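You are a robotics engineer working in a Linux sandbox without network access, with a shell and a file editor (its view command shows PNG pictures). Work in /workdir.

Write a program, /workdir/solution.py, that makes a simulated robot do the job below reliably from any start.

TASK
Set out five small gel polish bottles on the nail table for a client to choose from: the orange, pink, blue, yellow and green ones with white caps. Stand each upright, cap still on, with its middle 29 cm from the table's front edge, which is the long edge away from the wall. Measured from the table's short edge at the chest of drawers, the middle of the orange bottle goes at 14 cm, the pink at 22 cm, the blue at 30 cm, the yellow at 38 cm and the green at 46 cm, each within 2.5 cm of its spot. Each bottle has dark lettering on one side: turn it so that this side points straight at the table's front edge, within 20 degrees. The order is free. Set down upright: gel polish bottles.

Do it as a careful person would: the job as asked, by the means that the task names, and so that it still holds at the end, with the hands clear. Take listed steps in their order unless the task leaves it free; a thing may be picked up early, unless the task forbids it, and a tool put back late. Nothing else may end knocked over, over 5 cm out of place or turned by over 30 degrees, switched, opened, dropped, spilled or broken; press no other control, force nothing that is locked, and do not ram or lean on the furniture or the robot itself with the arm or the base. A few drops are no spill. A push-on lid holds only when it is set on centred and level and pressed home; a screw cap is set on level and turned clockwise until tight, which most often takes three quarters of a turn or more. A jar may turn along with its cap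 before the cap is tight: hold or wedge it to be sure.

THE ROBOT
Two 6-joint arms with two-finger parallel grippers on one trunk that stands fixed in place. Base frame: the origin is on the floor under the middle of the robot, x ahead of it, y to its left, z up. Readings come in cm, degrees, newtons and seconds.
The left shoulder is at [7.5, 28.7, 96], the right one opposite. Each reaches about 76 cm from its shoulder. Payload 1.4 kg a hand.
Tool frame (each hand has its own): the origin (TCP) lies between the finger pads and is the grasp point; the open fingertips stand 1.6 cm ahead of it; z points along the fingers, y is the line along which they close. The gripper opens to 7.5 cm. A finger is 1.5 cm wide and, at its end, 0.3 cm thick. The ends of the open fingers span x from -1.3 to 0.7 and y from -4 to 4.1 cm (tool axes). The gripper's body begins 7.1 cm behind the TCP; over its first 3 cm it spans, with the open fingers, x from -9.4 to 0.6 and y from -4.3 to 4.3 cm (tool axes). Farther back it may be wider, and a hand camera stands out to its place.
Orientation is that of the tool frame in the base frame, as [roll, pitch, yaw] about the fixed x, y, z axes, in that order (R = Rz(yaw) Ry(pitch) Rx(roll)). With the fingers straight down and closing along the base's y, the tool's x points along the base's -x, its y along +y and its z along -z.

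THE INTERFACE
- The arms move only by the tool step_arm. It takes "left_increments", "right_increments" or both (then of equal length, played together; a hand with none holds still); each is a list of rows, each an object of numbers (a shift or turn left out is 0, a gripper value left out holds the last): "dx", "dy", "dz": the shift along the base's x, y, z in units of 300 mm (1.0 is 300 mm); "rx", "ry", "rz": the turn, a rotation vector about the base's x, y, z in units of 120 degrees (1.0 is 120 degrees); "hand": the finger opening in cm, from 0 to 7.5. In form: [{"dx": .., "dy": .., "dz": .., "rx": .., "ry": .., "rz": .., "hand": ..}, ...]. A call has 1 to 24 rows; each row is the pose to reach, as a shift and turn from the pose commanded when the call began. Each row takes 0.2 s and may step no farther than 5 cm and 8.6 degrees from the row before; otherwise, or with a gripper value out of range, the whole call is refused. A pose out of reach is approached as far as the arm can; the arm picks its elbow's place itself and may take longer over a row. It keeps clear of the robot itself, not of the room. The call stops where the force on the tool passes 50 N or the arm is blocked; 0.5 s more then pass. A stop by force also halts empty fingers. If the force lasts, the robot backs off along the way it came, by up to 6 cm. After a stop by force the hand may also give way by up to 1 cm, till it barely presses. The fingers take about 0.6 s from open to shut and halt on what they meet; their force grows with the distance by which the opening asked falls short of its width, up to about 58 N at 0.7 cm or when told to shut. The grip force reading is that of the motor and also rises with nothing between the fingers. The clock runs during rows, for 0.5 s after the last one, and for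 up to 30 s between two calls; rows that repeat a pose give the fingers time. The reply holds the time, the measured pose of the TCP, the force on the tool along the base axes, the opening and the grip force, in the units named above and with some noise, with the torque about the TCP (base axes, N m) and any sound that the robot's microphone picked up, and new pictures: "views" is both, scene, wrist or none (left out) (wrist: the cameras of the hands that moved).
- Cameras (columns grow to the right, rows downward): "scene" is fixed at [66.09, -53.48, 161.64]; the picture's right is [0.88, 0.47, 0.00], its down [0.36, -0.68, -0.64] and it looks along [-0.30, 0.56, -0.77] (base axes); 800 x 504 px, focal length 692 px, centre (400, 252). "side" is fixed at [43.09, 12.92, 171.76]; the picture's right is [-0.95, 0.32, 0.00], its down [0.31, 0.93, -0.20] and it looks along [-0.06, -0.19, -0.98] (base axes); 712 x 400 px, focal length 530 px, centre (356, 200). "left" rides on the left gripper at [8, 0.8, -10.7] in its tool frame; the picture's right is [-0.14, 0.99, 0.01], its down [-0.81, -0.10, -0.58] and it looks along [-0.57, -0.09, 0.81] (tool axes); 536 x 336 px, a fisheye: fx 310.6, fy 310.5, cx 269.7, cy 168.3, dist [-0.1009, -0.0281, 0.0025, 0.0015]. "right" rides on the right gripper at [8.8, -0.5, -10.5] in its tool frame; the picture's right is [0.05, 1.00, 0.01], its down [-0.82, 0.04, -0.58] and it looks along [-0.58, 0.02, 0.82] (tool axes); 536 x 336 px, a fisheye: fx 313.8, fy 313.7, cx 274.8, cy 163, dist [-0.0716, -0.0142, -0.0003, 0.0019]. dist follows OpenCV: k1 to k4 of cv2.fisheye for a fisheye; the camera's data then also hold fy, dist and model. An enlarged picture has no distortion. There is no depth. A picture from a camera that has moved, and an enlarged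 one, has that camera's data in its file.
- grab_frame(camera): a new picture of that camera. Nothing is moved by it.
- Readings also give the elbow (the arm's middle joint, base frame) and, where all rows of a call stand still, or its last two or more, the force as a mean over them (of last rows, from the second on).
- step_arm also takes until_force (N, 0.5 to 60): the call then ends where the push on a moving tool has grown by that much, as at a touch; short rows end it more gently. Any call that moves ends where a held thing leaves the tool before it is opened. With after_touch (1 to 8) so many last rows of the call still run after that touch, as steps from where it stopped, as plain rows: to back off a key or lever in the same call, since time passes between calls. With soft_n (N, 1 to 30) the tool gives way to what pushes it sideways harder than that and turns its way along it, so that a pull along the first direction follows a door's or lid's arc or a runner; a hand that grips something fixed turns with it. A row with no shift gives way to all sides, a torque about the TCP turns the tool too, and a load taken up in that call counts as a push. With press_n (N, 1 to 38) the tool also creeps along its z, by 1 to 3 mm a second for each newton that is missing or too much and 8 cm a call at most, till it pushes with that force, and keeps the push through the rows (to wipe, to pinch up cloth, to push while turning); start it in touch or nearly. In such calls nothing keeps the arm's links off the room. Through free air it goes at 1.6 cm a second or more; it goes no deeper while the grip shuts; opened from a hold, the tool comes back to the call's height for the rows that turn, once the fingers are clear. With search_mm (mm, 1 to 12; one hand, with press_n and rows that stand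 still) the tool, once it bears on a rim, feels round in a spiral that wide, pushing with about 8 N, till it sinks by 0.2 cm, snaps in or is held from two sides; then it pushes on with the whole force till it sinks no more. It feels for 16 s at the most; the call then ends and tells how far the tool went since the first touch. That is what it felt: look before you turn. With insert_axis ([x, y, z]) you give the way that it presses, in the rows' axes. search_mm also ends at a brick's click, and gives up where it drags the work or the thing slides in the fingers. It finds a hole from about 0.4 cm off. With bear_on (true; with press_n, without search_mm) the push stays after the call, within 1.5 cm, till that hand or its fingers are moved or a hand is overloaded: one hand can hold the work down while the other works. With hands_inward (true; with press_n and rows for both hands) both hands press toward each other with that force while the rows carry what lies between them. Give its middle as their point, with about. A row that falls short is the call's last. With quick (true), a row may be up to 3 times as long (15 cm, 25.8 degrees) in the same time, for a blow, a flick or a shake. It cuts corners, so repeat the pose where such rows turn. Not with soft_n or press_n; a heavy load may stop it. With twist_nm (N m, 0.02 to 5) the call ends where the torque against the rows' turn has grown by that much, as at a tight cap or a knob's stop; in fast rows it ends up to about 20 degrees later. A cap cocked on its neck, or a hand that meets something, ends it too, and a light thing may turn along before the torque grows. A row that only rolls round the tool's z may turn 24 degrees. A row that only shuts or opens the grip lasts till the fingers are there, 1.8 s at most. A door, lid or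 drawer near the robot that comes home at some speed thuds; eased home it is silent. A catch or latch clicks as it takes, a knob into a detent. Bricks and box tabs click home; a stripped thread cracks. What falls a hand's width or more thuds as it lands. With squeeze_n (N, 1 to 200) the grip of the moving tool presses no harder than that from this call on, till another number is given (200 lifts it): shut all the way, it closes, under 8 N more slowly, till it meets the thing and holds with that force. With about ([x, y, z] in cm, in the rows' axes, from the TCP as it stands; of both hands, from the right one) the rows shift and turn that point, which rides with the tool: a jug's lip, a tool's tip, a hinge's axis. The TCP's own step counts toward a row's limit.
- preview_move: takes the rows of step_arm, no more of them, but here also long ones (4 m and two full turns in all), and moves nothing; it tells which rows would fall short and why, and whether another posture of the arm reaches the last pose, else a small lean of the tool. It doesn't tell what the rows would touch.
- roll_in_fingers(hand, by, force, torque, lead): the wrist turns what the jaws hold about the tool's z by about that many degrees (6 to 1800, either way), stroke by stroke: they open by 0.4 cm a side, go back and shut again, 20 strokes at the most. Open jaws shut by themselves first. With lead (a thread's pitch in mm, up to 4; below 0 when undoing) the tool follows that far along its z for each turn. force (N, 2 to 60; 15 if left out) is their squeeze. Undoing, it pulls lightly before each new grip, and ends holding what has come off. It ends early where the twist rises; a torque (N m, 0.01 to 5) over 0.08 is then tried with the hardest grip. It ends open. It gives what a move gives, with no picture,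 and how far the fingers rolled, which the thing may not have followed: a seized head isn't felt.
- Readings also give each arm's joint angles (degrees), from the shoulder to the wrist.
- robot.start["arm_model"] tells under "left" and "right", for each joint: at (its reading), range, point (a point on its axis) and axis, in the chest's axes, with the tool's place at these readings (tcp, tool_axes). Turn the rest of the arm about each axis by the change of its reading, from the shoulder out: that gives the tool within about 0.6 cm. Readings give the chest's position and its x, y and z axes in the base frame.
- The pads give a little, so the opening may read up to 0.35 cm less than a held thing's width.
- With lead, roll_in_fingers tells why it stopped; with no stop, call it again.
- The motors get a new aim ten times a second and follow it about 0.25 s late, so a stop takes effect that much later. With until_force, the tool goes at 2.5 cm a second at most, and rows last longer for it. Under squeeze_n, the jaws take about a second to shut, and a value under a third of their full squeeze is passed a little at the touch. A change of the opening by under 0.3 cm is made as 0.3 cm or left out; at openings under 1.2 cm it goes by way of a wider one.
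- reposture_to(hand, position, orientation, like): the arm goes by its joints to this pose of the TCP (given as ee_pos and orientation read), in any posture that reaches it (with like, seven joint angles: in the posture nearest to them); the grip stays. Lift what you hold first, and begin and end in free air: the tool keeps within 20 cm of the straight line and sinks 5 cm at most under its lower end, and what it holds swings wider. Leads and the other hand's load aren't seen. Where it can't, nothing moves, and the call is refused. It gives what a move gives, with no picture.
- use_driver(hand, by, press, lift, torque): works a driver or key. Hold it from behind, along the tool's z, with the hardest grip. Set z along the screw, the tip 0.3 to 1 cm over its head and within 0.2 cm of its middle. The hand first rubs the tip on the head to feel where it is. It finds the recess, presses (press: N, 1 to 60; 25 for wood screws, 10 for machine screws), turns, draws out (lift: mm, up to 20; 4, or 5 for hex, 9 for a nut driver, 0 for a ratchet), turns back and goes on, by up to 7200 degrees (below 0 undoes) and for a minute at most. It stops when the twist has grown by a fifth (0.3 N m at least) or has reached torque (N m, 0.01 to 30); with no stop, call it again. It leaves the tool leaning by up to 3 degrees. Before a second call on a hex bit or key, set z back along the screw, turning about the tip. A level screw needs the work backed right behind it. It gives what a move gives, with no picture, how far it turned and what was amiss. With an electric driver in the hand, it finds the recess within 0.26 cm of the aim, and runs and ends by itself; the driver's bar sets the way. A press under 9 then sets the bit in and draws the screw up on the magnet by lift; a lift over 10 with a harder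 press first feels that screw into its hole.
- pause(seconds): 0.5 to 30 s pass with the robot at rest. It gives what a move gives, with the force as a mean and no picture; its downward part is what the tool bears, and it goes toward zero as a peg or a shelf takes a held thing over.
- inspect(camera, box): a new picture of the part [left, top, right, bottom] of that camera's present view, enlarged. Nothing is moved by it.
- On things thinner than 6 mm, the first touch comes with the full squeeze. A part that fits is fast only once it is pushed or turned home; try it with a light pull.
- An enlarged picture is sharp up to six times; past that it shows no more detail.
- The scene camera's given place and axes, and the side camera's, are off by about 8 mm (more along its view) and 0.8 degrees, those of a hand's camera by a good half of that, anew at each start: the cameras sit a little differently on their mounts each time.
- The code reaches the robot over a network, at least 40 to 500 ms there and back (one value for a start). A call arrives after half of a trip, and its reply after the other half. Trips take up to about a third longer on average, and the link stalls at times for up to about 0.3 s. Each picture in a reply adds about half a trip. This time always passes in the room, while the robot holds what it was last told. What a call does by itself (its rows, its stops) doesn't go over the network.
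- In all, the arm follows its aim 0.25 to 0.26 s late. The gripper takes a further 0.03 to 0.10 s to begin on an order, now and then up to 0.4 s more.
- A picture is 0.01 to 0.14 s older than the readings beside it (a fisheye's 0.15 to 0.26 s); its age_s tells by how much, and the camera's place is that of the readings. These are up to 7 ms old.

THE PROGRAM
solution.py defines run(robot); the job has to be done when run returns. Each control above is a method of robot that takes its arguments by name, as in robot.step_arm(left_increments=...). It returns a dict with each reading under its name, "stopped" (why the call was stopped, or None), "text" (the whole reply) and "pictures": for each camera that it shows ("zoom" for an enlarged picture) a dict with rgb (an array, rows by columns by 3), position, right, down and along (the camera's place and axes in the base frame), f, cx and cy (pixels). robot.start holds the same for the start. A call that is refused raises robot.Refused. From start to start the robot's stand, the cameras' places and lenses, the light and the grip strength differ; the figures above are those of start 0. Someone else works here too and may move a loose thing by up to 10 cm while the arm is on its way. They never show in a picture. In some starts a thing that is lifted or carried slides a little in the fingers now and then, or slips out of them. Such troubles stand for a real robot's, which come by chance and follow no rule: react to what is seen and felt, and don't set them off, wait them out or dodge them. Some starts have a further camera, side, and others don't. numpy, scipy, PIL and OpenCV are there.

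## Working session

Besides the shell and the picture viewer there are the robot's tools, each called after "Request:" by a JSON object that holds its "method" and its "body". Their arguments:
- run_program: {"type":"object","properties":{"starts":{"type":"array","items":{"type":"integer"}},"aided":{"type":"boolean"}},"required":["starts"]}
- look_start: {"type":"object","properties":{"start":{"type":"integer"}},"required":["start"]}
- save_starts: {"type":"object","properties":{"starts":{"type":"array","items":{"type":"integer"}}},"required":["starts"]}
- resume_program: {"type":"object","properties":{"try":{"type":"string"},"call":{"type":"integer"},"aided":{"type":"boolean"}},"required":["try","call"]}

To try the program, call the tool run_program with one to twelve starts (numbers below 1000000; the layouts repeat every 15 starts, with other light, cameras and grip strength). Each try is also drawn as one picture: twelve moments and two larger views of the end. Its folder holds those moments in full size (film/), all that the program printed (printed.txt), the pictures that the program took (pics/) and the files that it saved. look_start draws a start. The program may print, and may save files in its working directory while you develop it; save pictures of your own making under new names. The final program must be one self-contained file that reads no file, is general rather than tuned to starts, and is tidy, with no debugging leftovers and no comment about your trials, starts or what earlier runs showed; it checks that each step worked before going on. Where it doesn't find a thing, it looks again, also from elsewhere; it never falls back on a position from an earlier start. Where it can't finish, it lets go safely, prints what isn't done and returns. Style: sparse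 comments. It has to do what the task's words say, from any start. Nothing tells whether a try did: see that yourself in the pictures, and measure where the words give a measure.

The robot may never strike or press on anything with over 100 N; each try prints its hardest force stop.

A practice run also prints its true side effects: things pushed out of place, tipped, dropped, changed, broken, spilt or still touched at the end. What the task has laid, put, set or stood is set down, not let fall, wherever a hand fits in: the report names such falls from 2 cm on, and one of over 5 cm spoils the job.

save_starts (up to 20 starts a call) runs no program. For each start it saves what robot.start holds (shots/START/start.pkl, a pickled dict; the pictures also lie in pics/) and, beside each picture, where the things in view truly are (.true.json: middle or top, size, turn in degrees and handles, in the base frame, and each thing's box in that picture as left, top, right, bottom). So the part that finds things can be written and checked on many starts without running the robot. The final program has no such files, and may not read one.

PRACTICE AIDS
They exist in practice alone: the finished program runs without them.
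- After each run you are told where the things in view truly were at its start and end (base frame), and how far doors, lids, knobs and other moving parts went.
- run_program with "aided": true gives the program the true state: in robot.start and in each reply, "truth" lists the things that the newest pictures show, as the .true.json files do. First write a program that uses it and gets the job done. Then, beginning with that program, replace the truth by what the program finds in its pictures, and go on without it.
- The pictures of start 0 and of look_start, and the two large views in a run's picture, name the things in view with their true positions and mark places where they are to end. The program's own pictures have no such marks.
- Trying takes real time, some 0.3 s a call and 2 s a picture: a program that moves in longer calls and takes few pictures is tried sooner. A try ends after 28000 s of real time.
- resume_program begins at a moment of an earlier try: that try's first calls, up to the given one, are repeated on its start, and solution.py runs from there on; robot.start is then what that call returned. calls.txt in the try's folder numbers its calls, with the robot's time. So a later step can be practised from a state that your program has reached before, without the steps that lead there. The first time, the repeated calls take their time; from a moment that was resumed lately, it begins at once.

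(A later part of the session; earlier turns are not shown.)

```bash
cd /workdir && wc -l src/* && cat build.sh && cat src/1_vision.py
```

```text
  416 src/1_vision.py
  107 src/2_reading.py
  305 src/3_motion.py
  413 src/4_job.py
 1241 total
#!/bin/sh
cd /workdir; cat src/1_vision.py src/2_reading.py src/3_motion.py src/4_job.py "$@" > solution.py; python3 -m py_compile solution.py
"""Sets out five gel polish bottles in a row, lettering toward the table's front edge.

Lengths are in cm, angles in degrees, places in the robot's base frame.
"""
import contextlib
import itertools
from dataclasses import dataclass, field, replace

import cv2
import numpy as np
from scipy import ndimage
from scipy.optimize import least_squares
from scipy.spatial.transform import Rotation

FROM_FRONT_EDGE = 29.0
FROM_SHORT_EDGE = {"orange": 14.0, "pink": 22.0, "blue": 30.0, "yellow": 38.0, "green": 46.0}
HUES = {"orange": 9, "pink": 341, "blue": 210, "yellow": 50, "green": 153, "purple": 266}

# A bottle of nominal size. The profile holds (height over the body's middle, radius).
PROFILE = np.array([[-1.77, 1.27], [-1.7, 1.31], [0.7, 1.41], [1.44, 1.36], [1.61, 1.28],
                    [1.77, 0.85]])
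MIDDLE, RADIUS = 1.8, 1.4

UP = np.array([0.0, 0.0, 1.0])
HANDS = ("left", "right")
FINGERTIP = (0.6, 0.15, 1.6)


# ---------------------------------------------------------------- geometry

def wrap(angle):
    return (angle + 180.0) % 360.0 - 180.0


def norm(vector):
    return np.linalg.norm(vector, axis=-1)


def unit(vector):
    return vector / norm(vector)[..., None]


def heading(azimuth):
    angle = np.radians(azimuth)
    return np.stack([np.cos(angle), np.sin(angle), np.zeros_like(angle)], axis=-1)


def azimuth_of(vector):
    return np.degrees(np.arctan2(vector[..., 1], vector[..., 0]))


def angle_between(a, b):
    return np.degrees(np.arccos(np.clip(unit(a) @ unit(b), -1, 1)))


def turn(vector):
    return cv2.Rodrigues(np.radians(np.asarray(vector, float)))[0]


def across(axis):
    """Two unit vectors that make a right-handed frame with the axis."""
    first = unit(np.cross(np.eye(3)[np.argmin(np.abs(axis))], axis))
    return np.array([first, np.cross(axis, first)])


def on_level(origin, rays, height):
    return origin + rays * ((height - origin[2]) / np.minimum(rays[..., 2:], -1e-3))


@dataclass
class Table:
    corner: np.ndarray
    inward: float

    def point(self, back, along):
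        return self.corner + back * heading(self.inward) + along * heading(self.inward + 90)

    def measure(self, points):
        """Distances from the front edge and from the short edge."""
        return (points - self.corner) @ heading(self.inward + np.array([0.0, 90.0])).T


# ---------------------------------------------------------------- pictures

class View:
    """A picture with its camera; colours are relative to the pale table top."""

    def __init__(self, camera, picture):
        self.camera = camera
        self.told_origin = np.array(picture["position"], float)
        self.told_axes = np.column_stack([picture[key] for key in ("right", "down", "along")])
        self.correct(np.zeros(6))
        self.focal = np.array([picture["f"], picture.get("fy", picture["f"])])
        self.centre = np.array([picture["cx"], picture["cy"]])
        self.angles = np.linspace(0, 1.25, 1500)
        if picture.get("model") == "fisheye":
            bend = np.polyval([*picture["dist"][::-1], 1], self.angles ** 2)
            self.radii = np.maximum.accumulate(self.angles * bend)
        else:
            self.radii = np.tan(self.angles)

        rgb = np.asarray(picture["rgb"], np.float32)
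        self.size = np.array(rgb.shape[1::-1])
        sample = rgb[::3, ::3].reshape(-1, 3)
        paleness = np.where(sample.max(1) < 250, sample.min(1), 0)
        white = np.median(sample[paleness >= np.percentile(paleness, 75)], axis=0)
        self.rgb = cv2.GaussianBlur(rgb, (0, 0), 0.8) / np.maximum(white, 1)
        self.hue, self.saturation, self.value = cv2.split(cv2.cvtColor(self.rgb, cv2.COLOR_RGB2HSV))

    def correct(self, error):
        """Moves the camera from its given place by a shift and a rotation vector."""
        self.error = np.array(error)
        self.origin = self.told_origin + error[:3]
        self.axes = turn(error[3:]) @ self.told_axes

    def local_rays(self, pixels):
        flat = (np.asarray(pixels, float) - self.centre) / self.focal + 1e-9
        angle = np.interp(norm(flat), self.radii, self.angles)[..., None]
        return np.concatenate([unit(flat) * np.sin(angle), np.cos(angle)], axis=-1)

    def rays(self, pixels):
        return self.local_rays(pixels) @ self.axes.T

    def pixels(self, points):
        local = (points - self.origin) @ self.axes + 1e-9
        angle = np.arctan2(norm(local[..., :2]), local[..., 2])
        radius = np.interp(angle, self.angles, self.radii, right=10.0)[..., None]
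        return self.centre + self.focal * unit(local[..., :2]) * radius

    def shows(self, pixels, margin=0):
        return ((pixels >= margin) & (pixels <= self.size - 1 - margin)).all(-1)


def sample(image, pixels):
    return cv2.remap(image, pixels.astype(np.float32), None, cv2.INTER_LINEAR,
                     borderMode=cv2.BORDER_REPLICATE)


def grow(mask, pixels):
    kernel = cv2.getStructuringElement(cv2.MORPH_ELLIPSE, (2 * pixels + 1,) * 2)
    return cv2.dilate(mask.astype(np.uint8), kernel) > 0


@dataclass
class Fit:
    middle: np.ndarray
    axis: np.ndarray
    misfit: float


@dataclass
class Outline:
    """A bottle's coloured body, as the planes through the camera that touch it."""
    view: View
    colour: str
    local_normals: np.ndarray
    unhidden: float

    @property
    def whole(self):
        return self.unhidden > 0.9

    def gaps(self, axis, size):
        normals = self.local_normals @ self.view.axes.T
        rise = normals @ axis
        lean = np.sqrt(np.maximum(1 - rise ** 2, 0))
        reach = (np.column_stack([rise, lean]) @ (PROFILE * size).T).max(1)
        weights = np.ones(len(reach))
        for _ in range(6):
            weighted = normals.T * weights
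            offset = np.linalg.solve(weighted @ normals + 1e-12 * np.eye(3), -weighted @ reach)
            gaps = normals @ offset + reach
            noise = 0.02 + 0.3 * norm(offset) / self.view.focal[0]
            weights = 1 / (1 + (gaps / noise) ** 2)
        return self.view.origin + offset, gaps

    def fit(self, axis=UP, size=1.0):
        middle, gaps = self.gaps(axis, size)
        return Fit(middle, axis, np.abs(gaps).mean())

    def fit_leaning(self, axis, size):
        """The fit whose axis is free to lean away from the given one."""
        sideways = across(axis)

        def residuals(lean):
            return np.r_[self.gaps(unit(axis + lean @ sideways), size)[1], 0.05 * lean]

        lean = least_squares(residuals, np.zeros(2), loss="soft_l1", f_scale=0.02, max_nfev=20).x
        return self.fit(unit(axis + lean @ sideways), size)


def trace_outline(view, colour, window, seed):
    hue, saturation, value = view.hue[window], view.saturation[window], view.value[window]
    own_hue = HUES[colour] + np.median(wrap(hue[seed] - HUES[colour]))
    if min(HUES, key=lambda name: abs(wrap(HUES[name] - own_hue))) != colour:
        return None
    off = np.radians(hue - own_hue)
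    likeness = saturation * (np.cos(off) - 2.5 * np.maximum(np.abs(np.sin(off)) - 0.15, 0))
    likeness = np.clip(likeness / np.percentile(saturation[seed], 65), 0, 1) * (value > 0.22)
    zoom = int(np.clip(120 / np.sqrt(seed.sum()), 1, 4))
    inside = cv2.resize(likeness, None, fx=zoom, fy=zoom, interpolation=cv2.INTER_LINEAR) > 0.5
    labels, count = ndimage.label(grow(~grow(~inside, 2), 2))
    if count == 0:
        return None
    overlap = np.bincount(labels[::zoom, ::zoom][seed], minlength=count + 1)
    body = labels == 1 + np.argmax(overlap[1:])
    contour = max(cv2.findContours(body.astype(np.uint8), cv2.RETR_EXTERNAL,
                                   cv2.CHAIN_APPROX_NONE)[0], key=len)
    if body.sum() < 0.5 * cv2.contourArea(cv2.convexHull(contour)):
        return None
    pixels = (contour[:, 0] + 0.5) / zoom - 0.5 + [window[1].start, window[0].start]
    outward = unit(pixels - pixels.mean(0) + 1e-6)
    rays = view.local_rays(pixels + outward * 0.5 / zoom)

    sight = unit(rays.mean(0))
    directions = heading(np.arange(0.0, 360.0, 5.0))[:, :2] @ across(sight)
    extents = (rays / (rays @ sight)[:, None]) @ directions.T
    touching = extents.argmax(0)
    beyond = pixels[touching] + 4 * outward[touching]
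    free = view.shows(beyond) & (sample(view.value, beyond[None])[0] > 0.33)
    bare = free & (sample(view.saturation, beyond[None])[0] < 0.2)
    if bare.mean() < 0.5:
        return None
    normals = unit(directions - extents.max(0)[:, None] * sight)
    return Outline(view, colour, normals[free], free.mean())


def find_outlines(view, colour):
    """All patches of this colour that have about the shape of a bottle's body."""
    near_hue = np.abs(wrap(view.hue - HUES[colour])) < 22
    coloured = near_hue & (view.saturation > 0.15) & (view.value > 0.3)
    labels, _ = ndimage.label(grow(~grow(~coloured, 1), 1))
    outlines = []
    for label, box in enumerate(ndimage.find_objects(labels), 1):
        window = tuple(slice(max(part.start - 8, 0), part.stop + 8) for part in box)
        seed = labels[window] == label
        outline = trace_outline(view, colour, window, seed) if seed.sum() > 40 else None
        if outline and outline.fit().misfit < 0.25:
            outlines.append(outline)
    return outlines


def table_top_mask(view, places):
    """The smooth pale area on which the bottles stand."""
    smooth = np.log(cv2.GaussianBlur(view.rgb, (0, 0), 0.9) + 0.1)
    slope = np.hypot(*np.gradient(smooth.mean(2)))
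    flat = (slope < 0.014) & (view.saturation < 0.14) & (view.value > 0.45)
    labels, count = ndimage.label(~grow(~flat, 2))
    ring = heading(np.arange(0.0, 360.0, 20.0))
    pixels = view.pixels(np.concatenate([place + 4.5 * ring for place in places]))
    columns, rows = pixels[view.shows(pixels)].astype(int).T
    votes = np.bincount(labels[rows, columns], minlength=count + 1)
    votes[0] = 0
    return grow((votes > max(2, 0.2 * votes.max()))[labels], 2)


def strongest_line(points, inward, places):
    """Of the lines that have all places on their inner side, the one through most points."""
    best = np.zeros(len(points), bool)
    for normal in heading(inward + np.arange(-25, 25, 0.5)):
        depth = points @ normal
        ordered = np.sort(depth[depth < (places @ normal).min() - 0.5])
        if len(ordered):
            counts = np.searchsorted(ordered, ordered + 0.5) - np.arange(len(ordered))
            if counts.max() > best.sum():
                best = np.abs(depth - ordered[counts.argmax()] - 0.25) <= 0.25
    return best


def find_edges(view, top, places):
    """Camera rays to points on the table's front edge (0) and on its short edge (1)."""
    height = places[0, 2]
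    rows, columns = np.nonzero(top & grow(~top, 1))
    pixels = np.column_stack([columns, rows]).astype(float)
    down, right = np.gradient(cv2.GaussianBlur(top.astype(np.float32), (0, 0), 3))
    outward = -unit(np.column_stack([right[rows, columns], down[rows, columns]]) + 1e-9)
    if len(pixels) < 50:
        return {}

    steps = np.arange(-1.0, 5.1, 0.25)
    strips = pixels[:, None] + steps[:, None] * outward[:, None]
    drop = -np.gradient(sample(view.rgb.min(2), strips), steps, axis=1)
    weights = np.maximum(drop - 0.6 * drop.max(1, keepdims=True), 0) + 1e-9
    pixels += outward * (weights @ steps / weights.sum(1))[:, None]
    points = on_level(view.origin, view.rays(pixels), height)
    sideways = outward[:, ::-1] * [1, -1]
    facing = azimuth_of(on_level(view.origin, view.rays(pixels + sideways), height) - points) + 90
    usable = (drop.max(1) > 0.012) & (norm(points - places.mean(0)) < 55) & view.shows(pixels, 6)
    usable &= view.local_rays(pixels)[:, 2] > 0.55

    edges = {}
    for edge, inward in enumerate((0.0, 90.0)):
        chosen = points[usable & (np.abs(wrap(facing - inward)) < 35)]
        line = chosen[strongest_line(chosen, inward, places)]
        if len(line) < 40:
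            continue
        middle = line.mean(0)
        direction = np.linalg.svd(line - middle, full_matrices=False)[2][0]
        ends = np.percentile((line - middle) @ direction, [5, 50, 95])
        if ends[-1] - ends[0] > 8:
            edges[edge] = unit(middle + ends[:, None] * direction - view.origin) @ view.axes
    return edges


# ---------------------------------------------------------------- mapping

@dataclass
class Sighting:
    """What one picture shows: outlines and camera rays by colour, the bare top and its edges."""
    view: View
    outlines: dict = field(default_factory=dict)
    rays: dict = field(default_factory=dict)
    edges: dict = field(default_factory=dict)
    top: np.ndarray = None

    def place(self, colour, height):
        return on_level(self.view.origin, self.view.axes @ self.rays[colour], height)

    def shows_bare(self, points):
        if self.top is None:
            return np.zeros(len(points), bool)
        pixels = self.view.pixels(points)
        return self.view.shows(pixels) & (sample(self.top.view(np.uint8), pixels[None])[0] > 0)


def sight(view, height=None):
    """Finds the bottles within the arms' range; the table's height is used where known."""
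    sighting = Sighting(view)
    feet = []
    for colour in HUES:
        found = []
        for outline in find_outlines(view, colour):
            fit = outline.fit()
            ray = fit.middle - view.origin
            place = fit.middle if height is None else on_level(view.origin, ray, height + MIDDLE)
            oddness = abs(np.log(norm(ray) / norm(place - view.origin)))
            if 15 < place[0] < 75 and abs(place[1]) < 60 and 50 < place[2] < 100 and oddness < 0.25:
                found.append((fit.misfit + oddness / 2, outline, ray, place))
        if found:
            _, outline, ray, place = min(found, key=lambda item: item[0])
            sighting.outlines[colour] = outline
            sighting.rays[colour] = unit(ray) @ view.axes
            feet.append(place[2] - MIDDLE)
    if feet:
        level = np.median(feet)
        places = [sighting.place(colour, level + MIDDLE) - MIDDLE * UP for colour in sighting.rays]
        sighting.top = table_top_mask(view, places)
        sighting.edges = find_edges(view, sighting.top, np.array(places))
    return sighting


def rough_height(sightings):
    feet = [outline.fit().middle[2] - MIDDLE
            for sighting in sightings for outline in sighting.outlines.values()]
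    return np.median(feet) if feet else None


def rough_table(sightings, height):
    lines = [[on_level(s.view.origin, s.edges[edge] @ s.view.axes.T, height)
              for s in sightings if edge in s.edges] for edge in (0, 1)]
    if not all(lines):
        return None
    inward = np.median([wrap(2 * azimuth_of(line[-1] - line[0]) - 180) / 2 for line in lines[0]])
    table = Table(height * UP, inward)
    offsets = [np.median([table.measure(line[1])[edge] for line in lines[edge]]) for edge in (0, 1)]
    return Table(table.point(*offsets), inward)


def soften(errors):
    """Keeps a wrong detection from pulling much on a fit."""
    squared = np.sum(errors ** 2, axis=-1, keepdims=True) / 4 + 1e-12
    return errors * np.sqrt(np.log1p(squared) / squared)


def adjust(moments, table):
    """Fits the table, the bottles and the cameras' errors to all sightings at once.

    The sightings of one moment share the bottles' places. The views are left corrected.
    """
    cameras, bottles, links = {}, {}, []
    for moment, sightings in enumerate(moments):
        for s in sightings:
            key = (s.view.camera, moment if s.view.camera in HANDS else None)
            cameras.setdefault(key, len(cameras))
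            for colour in s.rays:
                place = s.place(colour, table.corner[2] + MIDDLE)
                bottles.setdefault((moment, colour), []).append(place[:2])
            seen = [list(bottles).index((moment, colour)) for colour in s.rays]
            doubt = np.array([[1.0 if o.whole else 4.0] for o in s.outlines.values()])
            links.append((s, cameras[key], seen, np.array(list(s.rays.values())), doubt))
    spread = np.ravel([[0.6] * 3 + [2.5] * 3 if camera in HANDS else [0.8] * 3 + [0.6] * 3
                       for camera, _ in cameras])
    first_bottle = 4 + len(spread)

    def residuals(values, noise):
        trial = Table(values[:3], values[3])
        errors = values[4:first_bottle]
        places = values[first_bottle:].reshape(-1, 2)
        parts = [errors / spread]
        for s, camera, seen, rays, doubt in links:
            view = s.view
            view.correct(errors[6 * camera:6 * camera + 6])
            if seen:
                found = on_level(view.origin, rays @ view.axes.T, values[2] + MIDDLE)[:, :2]
                parts.append(soften((found - places[seen]) / (noise * doubt)).ravel())
            for edge, edge_rays in s.edges.items():
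                found = on_level(view.origin, edge_rays @ view.axes.T, values[2])
                parts.append(soften(trial.measure(found)[:, edge] / (1.5 * noise)))
        return np.concatenate(parts)

    values = np.concatenate([table.corner, [table.inward], np.zeros(len(spread)),
                             *(np.median(places, axis=0) for places in bottles.values())])
    for noise in (1.0, 0.3, 0.08):
        values = least_squares(residuals, values, args=(noise,), ftol=1e-3, max_nfev=15).x
    residuals(values, 1.0)
    return Table(values[:3], values[3])
```

```bash
cd /workdir && cat src/2_reading.py src/3_motion.py
```

```text
# ---------------------------------------------------------------- close looks

def fit_size(outline, middle, axis=UP):
    """The bottle's size against the nominal one, given where it is."""
    origin = outline.view.origin
    return norm(middle - origin) / norm(outline.fit(axis).middle - origin)


def lying_axis(outlines):
    """The way the cap points if the outlines are those of a lying bottle, else None."""
    def misfit(axis):
        return sum(outline.fit(axis).misfit for outline in outlines)

    coarse = min(np.arange(0.0, 360.0, 10.0), key=lambda azimuth: misfit(heading(azimuth)))
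    axis = min(heading(coarse + np.arange(-8.0, 9.0, 2.0)), key=misfit)
    return axis if misfit(axis) < 0.8 * misfit(UP) else None


def unwrap_ink(view, fit, size, azimuths):
    """Where the body's wall bears dark print: rows are heights, columns the azimuths."""
    outward = heading(azimuths)
    outward = unit(outward - np.outer(outward @ fit.axis, fit.axis))
    heights = np.arange(-1.25, 1.25, 0.025)[:, None, None]
    wall = sample(view.value, view.pixels(fit.middle + size * (RADIUS * outward + heights * fit.axis)))
    ground = cv2.morphologyEx(wall, cv2.MORPH_CLOSE, np.ones((27, 5), np.uint8))
    ink = cv2.GaussianBlur(1 - wall / np.maximum(ground, 0.05), (0, 0), 0.7)
    return ink - np.median(ink)


def print_lines(view, fit, size, azimuths):
    """The first and last column of each line of print on this part of the body's wall."""
    ink = unwrap_ink(view, fit, size, azimuths)
    spaced = np.pad(ink > 0.09, ((0, 0), (20, 20))).astype(np.uint8)
    joined = cv2.morphologyEx(spaced, cv2.MORPH_CLOSE, np.ones((1, 15), np.uint8))[:, 20:-20]
    labels, _ = ndimage.label(joined, np.ones((3, 3)))
    return [(columns.start, columns.stop - 1)
            for label, (rows, columns) in enumerate(ndimage.find_objects(labels), 1)
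            if 0 < rows.start < min(rows.stop - 4, 0.75 * len(ink)) and ink[labels == label].sum() > 6]


def read_lettering(view, fit, size, half_width=None):
    """The azimuth to which the lettering points and its half width, each None if not seen.

    All lines of print are centred on the label, so one that is seen from end to end gives
    the middle. Where all run out of sight, the middle is a guess unless the width is known.
    """
    limit, usual_half_width = 74, 42
    if angle_between(view.origin - fit.middle, fit.axis) < 22:
        return None, None
    toward_camera = azimuth_of(view.origin - fit.middle)
    lines = print_lines(view, fit, size, toward_camera + np.arange(-limit, limit + 1.0))
    if not lines:
        return None, None
    first, last = np.array(lines).T - limit
    entire = (first > 10 - limit) & (last < limit - 10) & (last - first > 22)
    if entire.any():
        middle = np.average((first + last)[entire] / 2, weights=(last - first)[entire])
        half = max(middle - first.min(), last.max() - middle)
        ends = np.clip([middle - half, middle + half], -limit, limit)
        if np.abs(ends - [first.min(), last.max()]).max() < 16:
            return toward_camera + middle, half
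    side = 1 if first.min() + last.max() > 0 else -1
    near_end = first.min() if side > 0 else last.max()
    middle = near_end + side * (half_width or usual_half_width)
    sure = abs(middle) < 80 and max(-first.min(), last.max()) > limit - 16
    return toward_camera + middle, half_width if sure else None


def find_fingertip(view, tip, along):
    """The pixel of the dark finger's end, which is expected near the given place."""
    expected, behind = view.pixels(np.array([tip, tip - 2 * along]))
    forward = unit(expected - behind)
    ahead, aside = np.mgrid[-55:45:0.25, -40:40:0.25]
    grid = expected + ahead[..., None] * forward + aside[..., None] * forward[::-1] * [1, -1]
    value = sample(view.value, grid)
    grey = value * sample(view.saturation, grid) < 0.1
    black, white = np.percentile(value[0], 5), np.percentile(value, 70)
    for share in (0.45, 0.32, 0.22):
        dark = grey & (value < black + share * (white - black))
        labels, count = ndimage.label(grow(~grow(~dark, 5), 5))
        rooted = np.bincount(labels[0], minlength=count + 1)[1:]
        if not rooted.any():
            break
        finger = labels == 1 + rooted.argmax()
        end = ahead[finger].max()
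        widths = np.array([np.ptp(aside[finger & (ahead > end - back)]) for back in (8, 20)])
        if end < 43 and (widths > [5, 10]).all() and (widths < [14, 25]).all():
            return grid[finger & (ahead > end - 1.5)].mean(0)
    return None


def camera_shift(view, position, axes, width):
    """How far the hand's camera sits from its given place (tool axes), by the fingertips."""
    rows, sides = [], []
    for side in (-1, 1):
        tip = position + axes @ [FINGERTIP[0], side * (width / 2 + FINGERTIP[1]), FINGERTIP[2]]
        pixel = find_fingertip(view, tip, axes[:, 2])
        if pixel is None:
            return None
        normals = across(view.rays(pixel))
        rows.append(normals @ axes)
        sides.append(normals @ (tip - view.origin))
    rows, sides = np.concatenate(rows), np.concatenate(sides)
    shift = np.linalg.lstsq(rows, sides, rcond=None)[0]
    return shift if norm(shift) < 2.3 and norm(rows @ shift - sides) < 0.08 else None


# ---------------------------------------------------------------- planning
# A pose is (x, y, z, azimuth, tilt): the fingers close level and lean from straight down
# toward the azimuth.

PAD_MIDDLE = np.array([-0.5, 0.0, 0.0])
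GRIP_HEIGHT = 6.25
OPENING = 4.6
LIFT = 1.1
CLEAR_HEIGHT = 10.8


@dataclass
class Bottle:
    middle: np.ndarray
    axis: np.ndarray
    facing: float = None
    exact: bool = False

    @property
    def upright(self):
        return self.axis[2] > 0.7

    def balls(self):
        shape = np.array([[-0.6, 1.6], [0.7, 1.6], [3.0, 1.0], [4.3, 1.05]])
        return np.column_stack([self.middle + shape[:, :1] * self.axis, shape[:, 1]])


@dataclass
class Move:
    side: str
    pick: np.ndarray
    place: np.ndarray
    detour: np.ndarray
    result: Bottle
    cost: float


def hand_axes(poses):
    ahead, tilt = heading(poses[..., 3]), np.radians(poses[..., 4:5])
    z = np.sin(tilt) * ahead - np.cos(tilt) * UP
    y = np.cross(UP, ahead)
    return np.stack([np.cross(y, z), y, z], axis=-1)


def shifted(poses, shift):
    poses = np.array(poses, float)
    poses[..., :3] += shift
    return poses


def at_height(poses, height):
    return shifted(poses, (height - poses[..., 2:3]) * UP)


def hover(poses, table_height):
    """The pose above a grip from which the hand clears all bottles and sees this one."""
    return at_height(shifted(poses, -1.5 * heading(poses[..., 3])), table_height + CLEAR_HEIGHT)


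def carry_route(pick, place, detour):
    """A low route, so that a bottle that slips has no way to fall."""
    height = np.maximum(pick[..., 2:3], place[..., 2:3]) + LIFT
    start, end = at_height(pick, height), at_height(place, height)
    return [start, shifted((start + end) / 2, detour), end]


def allow_for_slide(pose, before, now):
    """The pose that puts a bottle that has moved in the fingers where this pose would have."""
    pivot = wrap(azimuth_of(now.axis[[2, 0]]) - azimuth_of(before.axis[[2, 0]]))
    tilted = pose + [0, 0, 0, 0, pivot if abs(pivot) > 8 else 0]
    return shifted(tilted, hand_axes(pose) @ before.middle - hand_axes(tilted) @ now.middle)


def along_route(route, steps):
    return np.concatenate([np.linspace(a, b, steps) for a, b in zip(route, route[1:])])


def reach_margin(side, poses):
    """How far the poses lie inside the arm's range: in cm of stretch, or 4 degrees of a joint."""
    upper_arm, forearm, elbow_bend, wrist_link = 26.4, 25.22, 13.8, 7.4
    axes = hand_axes(poses)
    base = np.array([6.0, 30.0 if side == "left" else -30.0, 96.0])
    wrist = poses[..., :3] + axes @ [-4.4, 0.0, -16.63] - base
    outward = unit(wrist * [1, 1, 0])
    x, z = axes[..., 0], axes[..., 2]
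    pitch = np.arctan2(np.sum(z * outward, -1), z[..., 2]) % (2 * np.pi)
    swing = np.degrees(np.arcsin(np.sum(z * np.cross(UP, outward), -1)))
    hinge = np.sin(pitch)[..., None] * UP - np.cos(pitch)[..., None] * outward
    roll = np.degrees(np.arccos(np.clip(-np.sum(hinge * x, -1), -1, 1)))
    out = norm(wrist[..., :2]) - 2.0 - wrist_link * np.sin(pitch)
    rise = wrist[..., 2] - wrist_link * np.cos(pitch)
    stretch = np.hypot(out, rise)
    cosine = (stretch ** 2 - upper_arm ** 2 - forearm ** 2) / (2 * upper_arm * forearm)
    bend = np.arccos(np.clip(cosine, -1, 1))
    shoulder = np.arctan2(out, rise) - np.arctan2(forearm * np.sin(bend),
                                                  upper_arm + forearm * np.cos(bend))
    joints = [88 - np.abs(np.degrees(pitch - shoulder - bend)), 75 - np.abs(swing), 118 - roll,
              165 - elbow_bend - np.degrees(bend)]
    return np.minimum(upper_arm + forearm - stretch, np.min(joints, axis=0) / 4)


def hand_balls():
    """Balls (x, y, z, radius in the tool frame) that cover the open hand and its camera."""
    half = OPENING / 2
    one_side = np.array([[-0.3, half + 0.1, 0.9, 0.7], [-0.3, half + 0.2, -0.6, 1.0],
                         [-0.8, half + 0.8, -2.6, 1.6], [-1.2, half + 1.8, -5.2, 2.2],
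                         [-4.5, half + 1.0, -6.0, 2.4], [-8.0, 3.0, -8.3, 2.0]])
    camera = [[8.6, 0.0, -10.8, 2.2], [5.0, 0.0, -11.2, 1.3], [2.0, 0.0, -11.5, 1.3]]
    return np.concatenate([one_side, one_side * [1, -1, 1, 1], camera])


def hand_clearance(poses, obstacles, table_height):
    """The least gap from the hand to the obstacles, the table top and the robot's trunk."""
    balls = hand_balls()
    centres = poses[..., None, :3] + np.einsum("...ij,kj->...ki", hand_axes(poses), balls[:, :3])
    gaps = np.where(balls[:, 2] < -4, centres[..., 2] - table_height, np.inf)
    gaps = np.minimum(gaps, np.maximum(centres[..., 0] - 15.0, centres[..., 2] - 94.0))
    for obstacle in obstacles:
        gaps = np.minimum(gaps, norm(centres - obstacle[:3]) - obstacle[3])
    angular_doubt = 0.06 * norm(balls[:, :3])
    return (gaps - balls[:, 3] - angular_doubt).min(-1)


def grip_poses(bottle, angles, size):
    point = bottle.middle + size * (GRIP_HEIGHT - MIDDLE) * bottle.axis
    poses = np.column_stack([np.tile(point, (len(angles), 1)), angles])
    return shifted(poses, (0 if bottle.upright else 0.8) * UP - hand_axes(poses) @ PAD_MIDDLE)


def grip_choices(bottle, result, size):
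    """All pairs of poses that take the bottle by its cap and leave it as in the result."""
    if bottle.upright:
        spin = wrap(result.facing - bottle.facing)
        spins = {spin, spin - np.sign(spin) * 360} if abs(spin) > 150 else {spin}
        angles = [(a, t, a + s, t) for a in range(-150, 151, 5) for t in range(10, 51, 5) for s in spins]
    else:
        cap = azimuth_of(bottle.axis)
        if result.upright:
            angles = [(wrap(cap + flip), sign * t, a, sign * (t - 90)) for a in range(-170, 171, 10)
                      for t in (35, 40, 45) for flip, sign in ((180, 1), (0, -1))]
        else:
            spin = wrap(azimuth_of(result.axis) - cap)
            angles = [(wrap(cap + flip), t, wrap(cap + flip) + spin, t)
                      for flip in (0, 180) for t in range(-20, 41, 5)]
    angles = np.array(angles, float)
    return grip_poses(bottle, angles[:, :2], size), grip_poses(result, angles[:, 2:], size)


def plan_move(bottle, result, others, table_height, size):
    """The easiest single pick and place that gives the result, or None."""
    obstacles = np.reshape([other.balls() for other in others], (-1, 4))

    def load_gap(middles):
        gaps = norm(middles[..., None, :2] - obstacles[:, :2]) - obstacles[:, 3]
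        return gaps.min(initial=np.inf) - RADIUS * (1 if bottle.upright else 2)

    all_picks, all_places = grip_choices(bottle, result, size)
    if load_gap(result.middle) < 1.2:
        return None
    aside = heading(azimuth_of(result.middle - bottle.middle) + 90)
    moves = []
    for bow, side in itertools.product((0, 2, -2, 4, -4, 6, -6, 9, -9), HANDS):
        detour = bow * aside
        halfway = (bottle.middle + result.middle) / 2 + detour
        track = along_route([bottle.middle, halfway, result.middle], 12)
        squeeze = max(min(2.0, load_gap(track[[0, -1]])) - load_gap(track), 0)
        route_cost = 0.3 * abs(bow) + 4 * squeeze
        if (squeeze > 0.1 and load_gap(track) < 0.9) or any(move.cost < route_cost for move in moves):
            continue
        fits = np.minimum(reach_margin(side, all_picks), reach_margin(side, all_places)) > 1.5
        if not fits.any():
            continue
        picks, places = all_picks[fits], all_places[fits]
        poses = np.concatenate([along_route([hover(picks, table_height), picks], 4),
                                along_route(carry_route(picks, places, detour), 8),
                                along_route([places, hover(places, table_height)], 4)])
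        margin = reach_margin(side, poses).min(0)
        gap = hand_clearance(poses, obstacles, table_height).min(0)
        cost = (route_cost + 0.6 * np.maximum(5 - margin, 0) + 1.5 * np.maximum(2.5 - gap, 0)
                + np.abs(picks[:, 4] - 25) / 25 + (np.abs(picks[:, 3]) + 2 * np.abs(places[:, 3])) / 120)
        cost[(margin < 1.5) | (gap < 0.3)] = np.inf
        best = cost.argmin()
        if np.isfinite(cost[best]):
            moves.append(Move(side, picks[best], places[best], detour, result, cost[best]))
    return min(moves, key=lambda move: move.cost, default=None)


# ---------------------------------------------------------------- the robot

class Setback(Exception):
    """A step did not work; the job goes on with a new look at the table."""


class Arm:
    """One arm, steered by the difference between the wanted pose and its readings."""

    def __init__(self, robot, side, readings):
        self.robot, self.side, self.readings = robot, side, readings
        view = View(side, readings["pictures"][side])
        self.mount = (view.origin - self.position) @ self.axes, self.axes.T @ view.axes
        self.camera_shifts = []
        self.calibrate(view)

    @property
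    def position(self):
        return np.array(self.readings[f"{self.side}_ee_pos"], float)

    @property
    def axes(self):
        angles = self.readings[f"{self.side}_orientation"]
        return Rotation.from_euler("xyz", angles, degrees=True).as_matrix()

    @property
    def width(self):
        return self.readings[f"{self.side}_width"]

    @property
    def pose(self):
        _, y, z = self.axes.T
        azimuth = wrap(azimuth_of(y) - 90)
        return np.r_[self.position, azimuth, np.degrees(np.arctan2(z @ heading(azimuth), -z[2]))]

    @property
    def camera_error(self):
        shift = np.median(self.camera_shifts, axis=0) if self.camera_shifts else np.zeros(3)
        return np.r_[self.axes @ shift, 0, 0, 0]

    def relative(self, bottle):
        """The bottle in the tool frame, its lettering counted from the hand's azimuth."""
        facing = None if bottle.facing is None else bottle.facing - self.pose[3]
        return Bottle((bottle.middle - self.position) @ self.axes, bottle.axis @ self.axes, facing)

    def calibrate(self, view):
        shift = camera_shift(view, self.position, self.axes, self.width)
        if shift is not None:
            self.camera_shifts.append(shift)

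    def place_camera(self, view):
        view.origin = self.position + self.axes @ self.mount[0]
        view.axes = self.axes @ self.mount[1]

    def steps_to(self, poses):
        turns = Rotation.from_matrix(hand_axes(poses) @ self.axes.T).as_rotvec(degrees=True)
        return np.column_stack([poses[:, :3] - self.position, turns])

    def rows(self, steps, **extra):
        scaled = np.asarray(steps, float) / [30, 30, 30, 120, 120, 120]
        names = ("dx", "dy", "dz", "rx", "ry", "rz")
        return {f"{self.side}_increments": [dict(zip(names, row), **extra) for row in scaled.tolist()]}

    def play(self, rows, **options):
        reply = self.robot.step_arm(**rows, **options)
        self.readings.update(reply)
        if reply["stopped"]:
            raise Setback(f"the {self.side} arm stopped: {reply['stopped']}")

    def can_follow(self, route):
        reply = self.robot.preview_move(**self.rows(self.steps_to(along_route(route, 3))))
        return "would fall short" not in reply["text"]

    def move(self, goal, pace=3.0):
        """Goes to the pose at so many cm a row, checking the readings after each leg."""
        def rows_between(a, b):
            return int(np.ceil(max(norm((b - a)[:3]) / pace, norm((b - a)[3:]) / 6, 1)))

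        start = self.pose
        legs = int(np.ceil(rows_between(start, goal) / 18))
        for end in np.linspace(start, goal, legs + 1)[1:]:
            count = int(np.clip(rows_between(self.pose, end), 2, 23))
            steps = self.steps_to(np.linspace(self.pose, end, count + 1))
            steps -= np.linspace(1, 0, count + 1)[:, None] * steps[0]
            self.play(self.rows([*steps[1:], steps[-1]]))

    def settle(self, goal, within, tries=3):
        for _ in range(tries):
            if norm(goal[:3] - self.position) > within:
                self.move(goal, pace=1.0)

    def open(self, width):
        for _ in range(3):
            if abs(self.width - width) < 0.4:
                return
            self.play(self.rows(np.zeros((3, 6)), hand=width))
        raise Setback(f"the {self.side} hand did not open")

    def shut(self):
        self.play(self.rows(np.zeros((6, 6)), hand=0.0), squeeze_n=20)

    def lower_to_touch(self, goal):
        """Sinks toward the pose and on, till the height stops following the command."""
        stalled = 0.0
        for _ in range(30):
            before = self.position[2]
            sink = float(np.clip(0.6 * (before - goal[2] - 0.3), 0.35, 2.0))
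            step = 0.6 * self.steps_to(goal[None])[0]
            step[2] = -sink
            self.play(self.rows([step / 2, step, step]))
            stalled = stalled + sink if before - self.position[2] < 0.35 * sink else 0.0
            near = self.position[2] < goal[2] + 0.6
            if stalled > (0.6 if near else 3.0) or self.position[2] < goal[2] - 1.8:
                break
        if stalled > 1.0:
            self.play(self.rows([[0, 0, stalled - 0.7, 0, 0, 0]] * 2))
```

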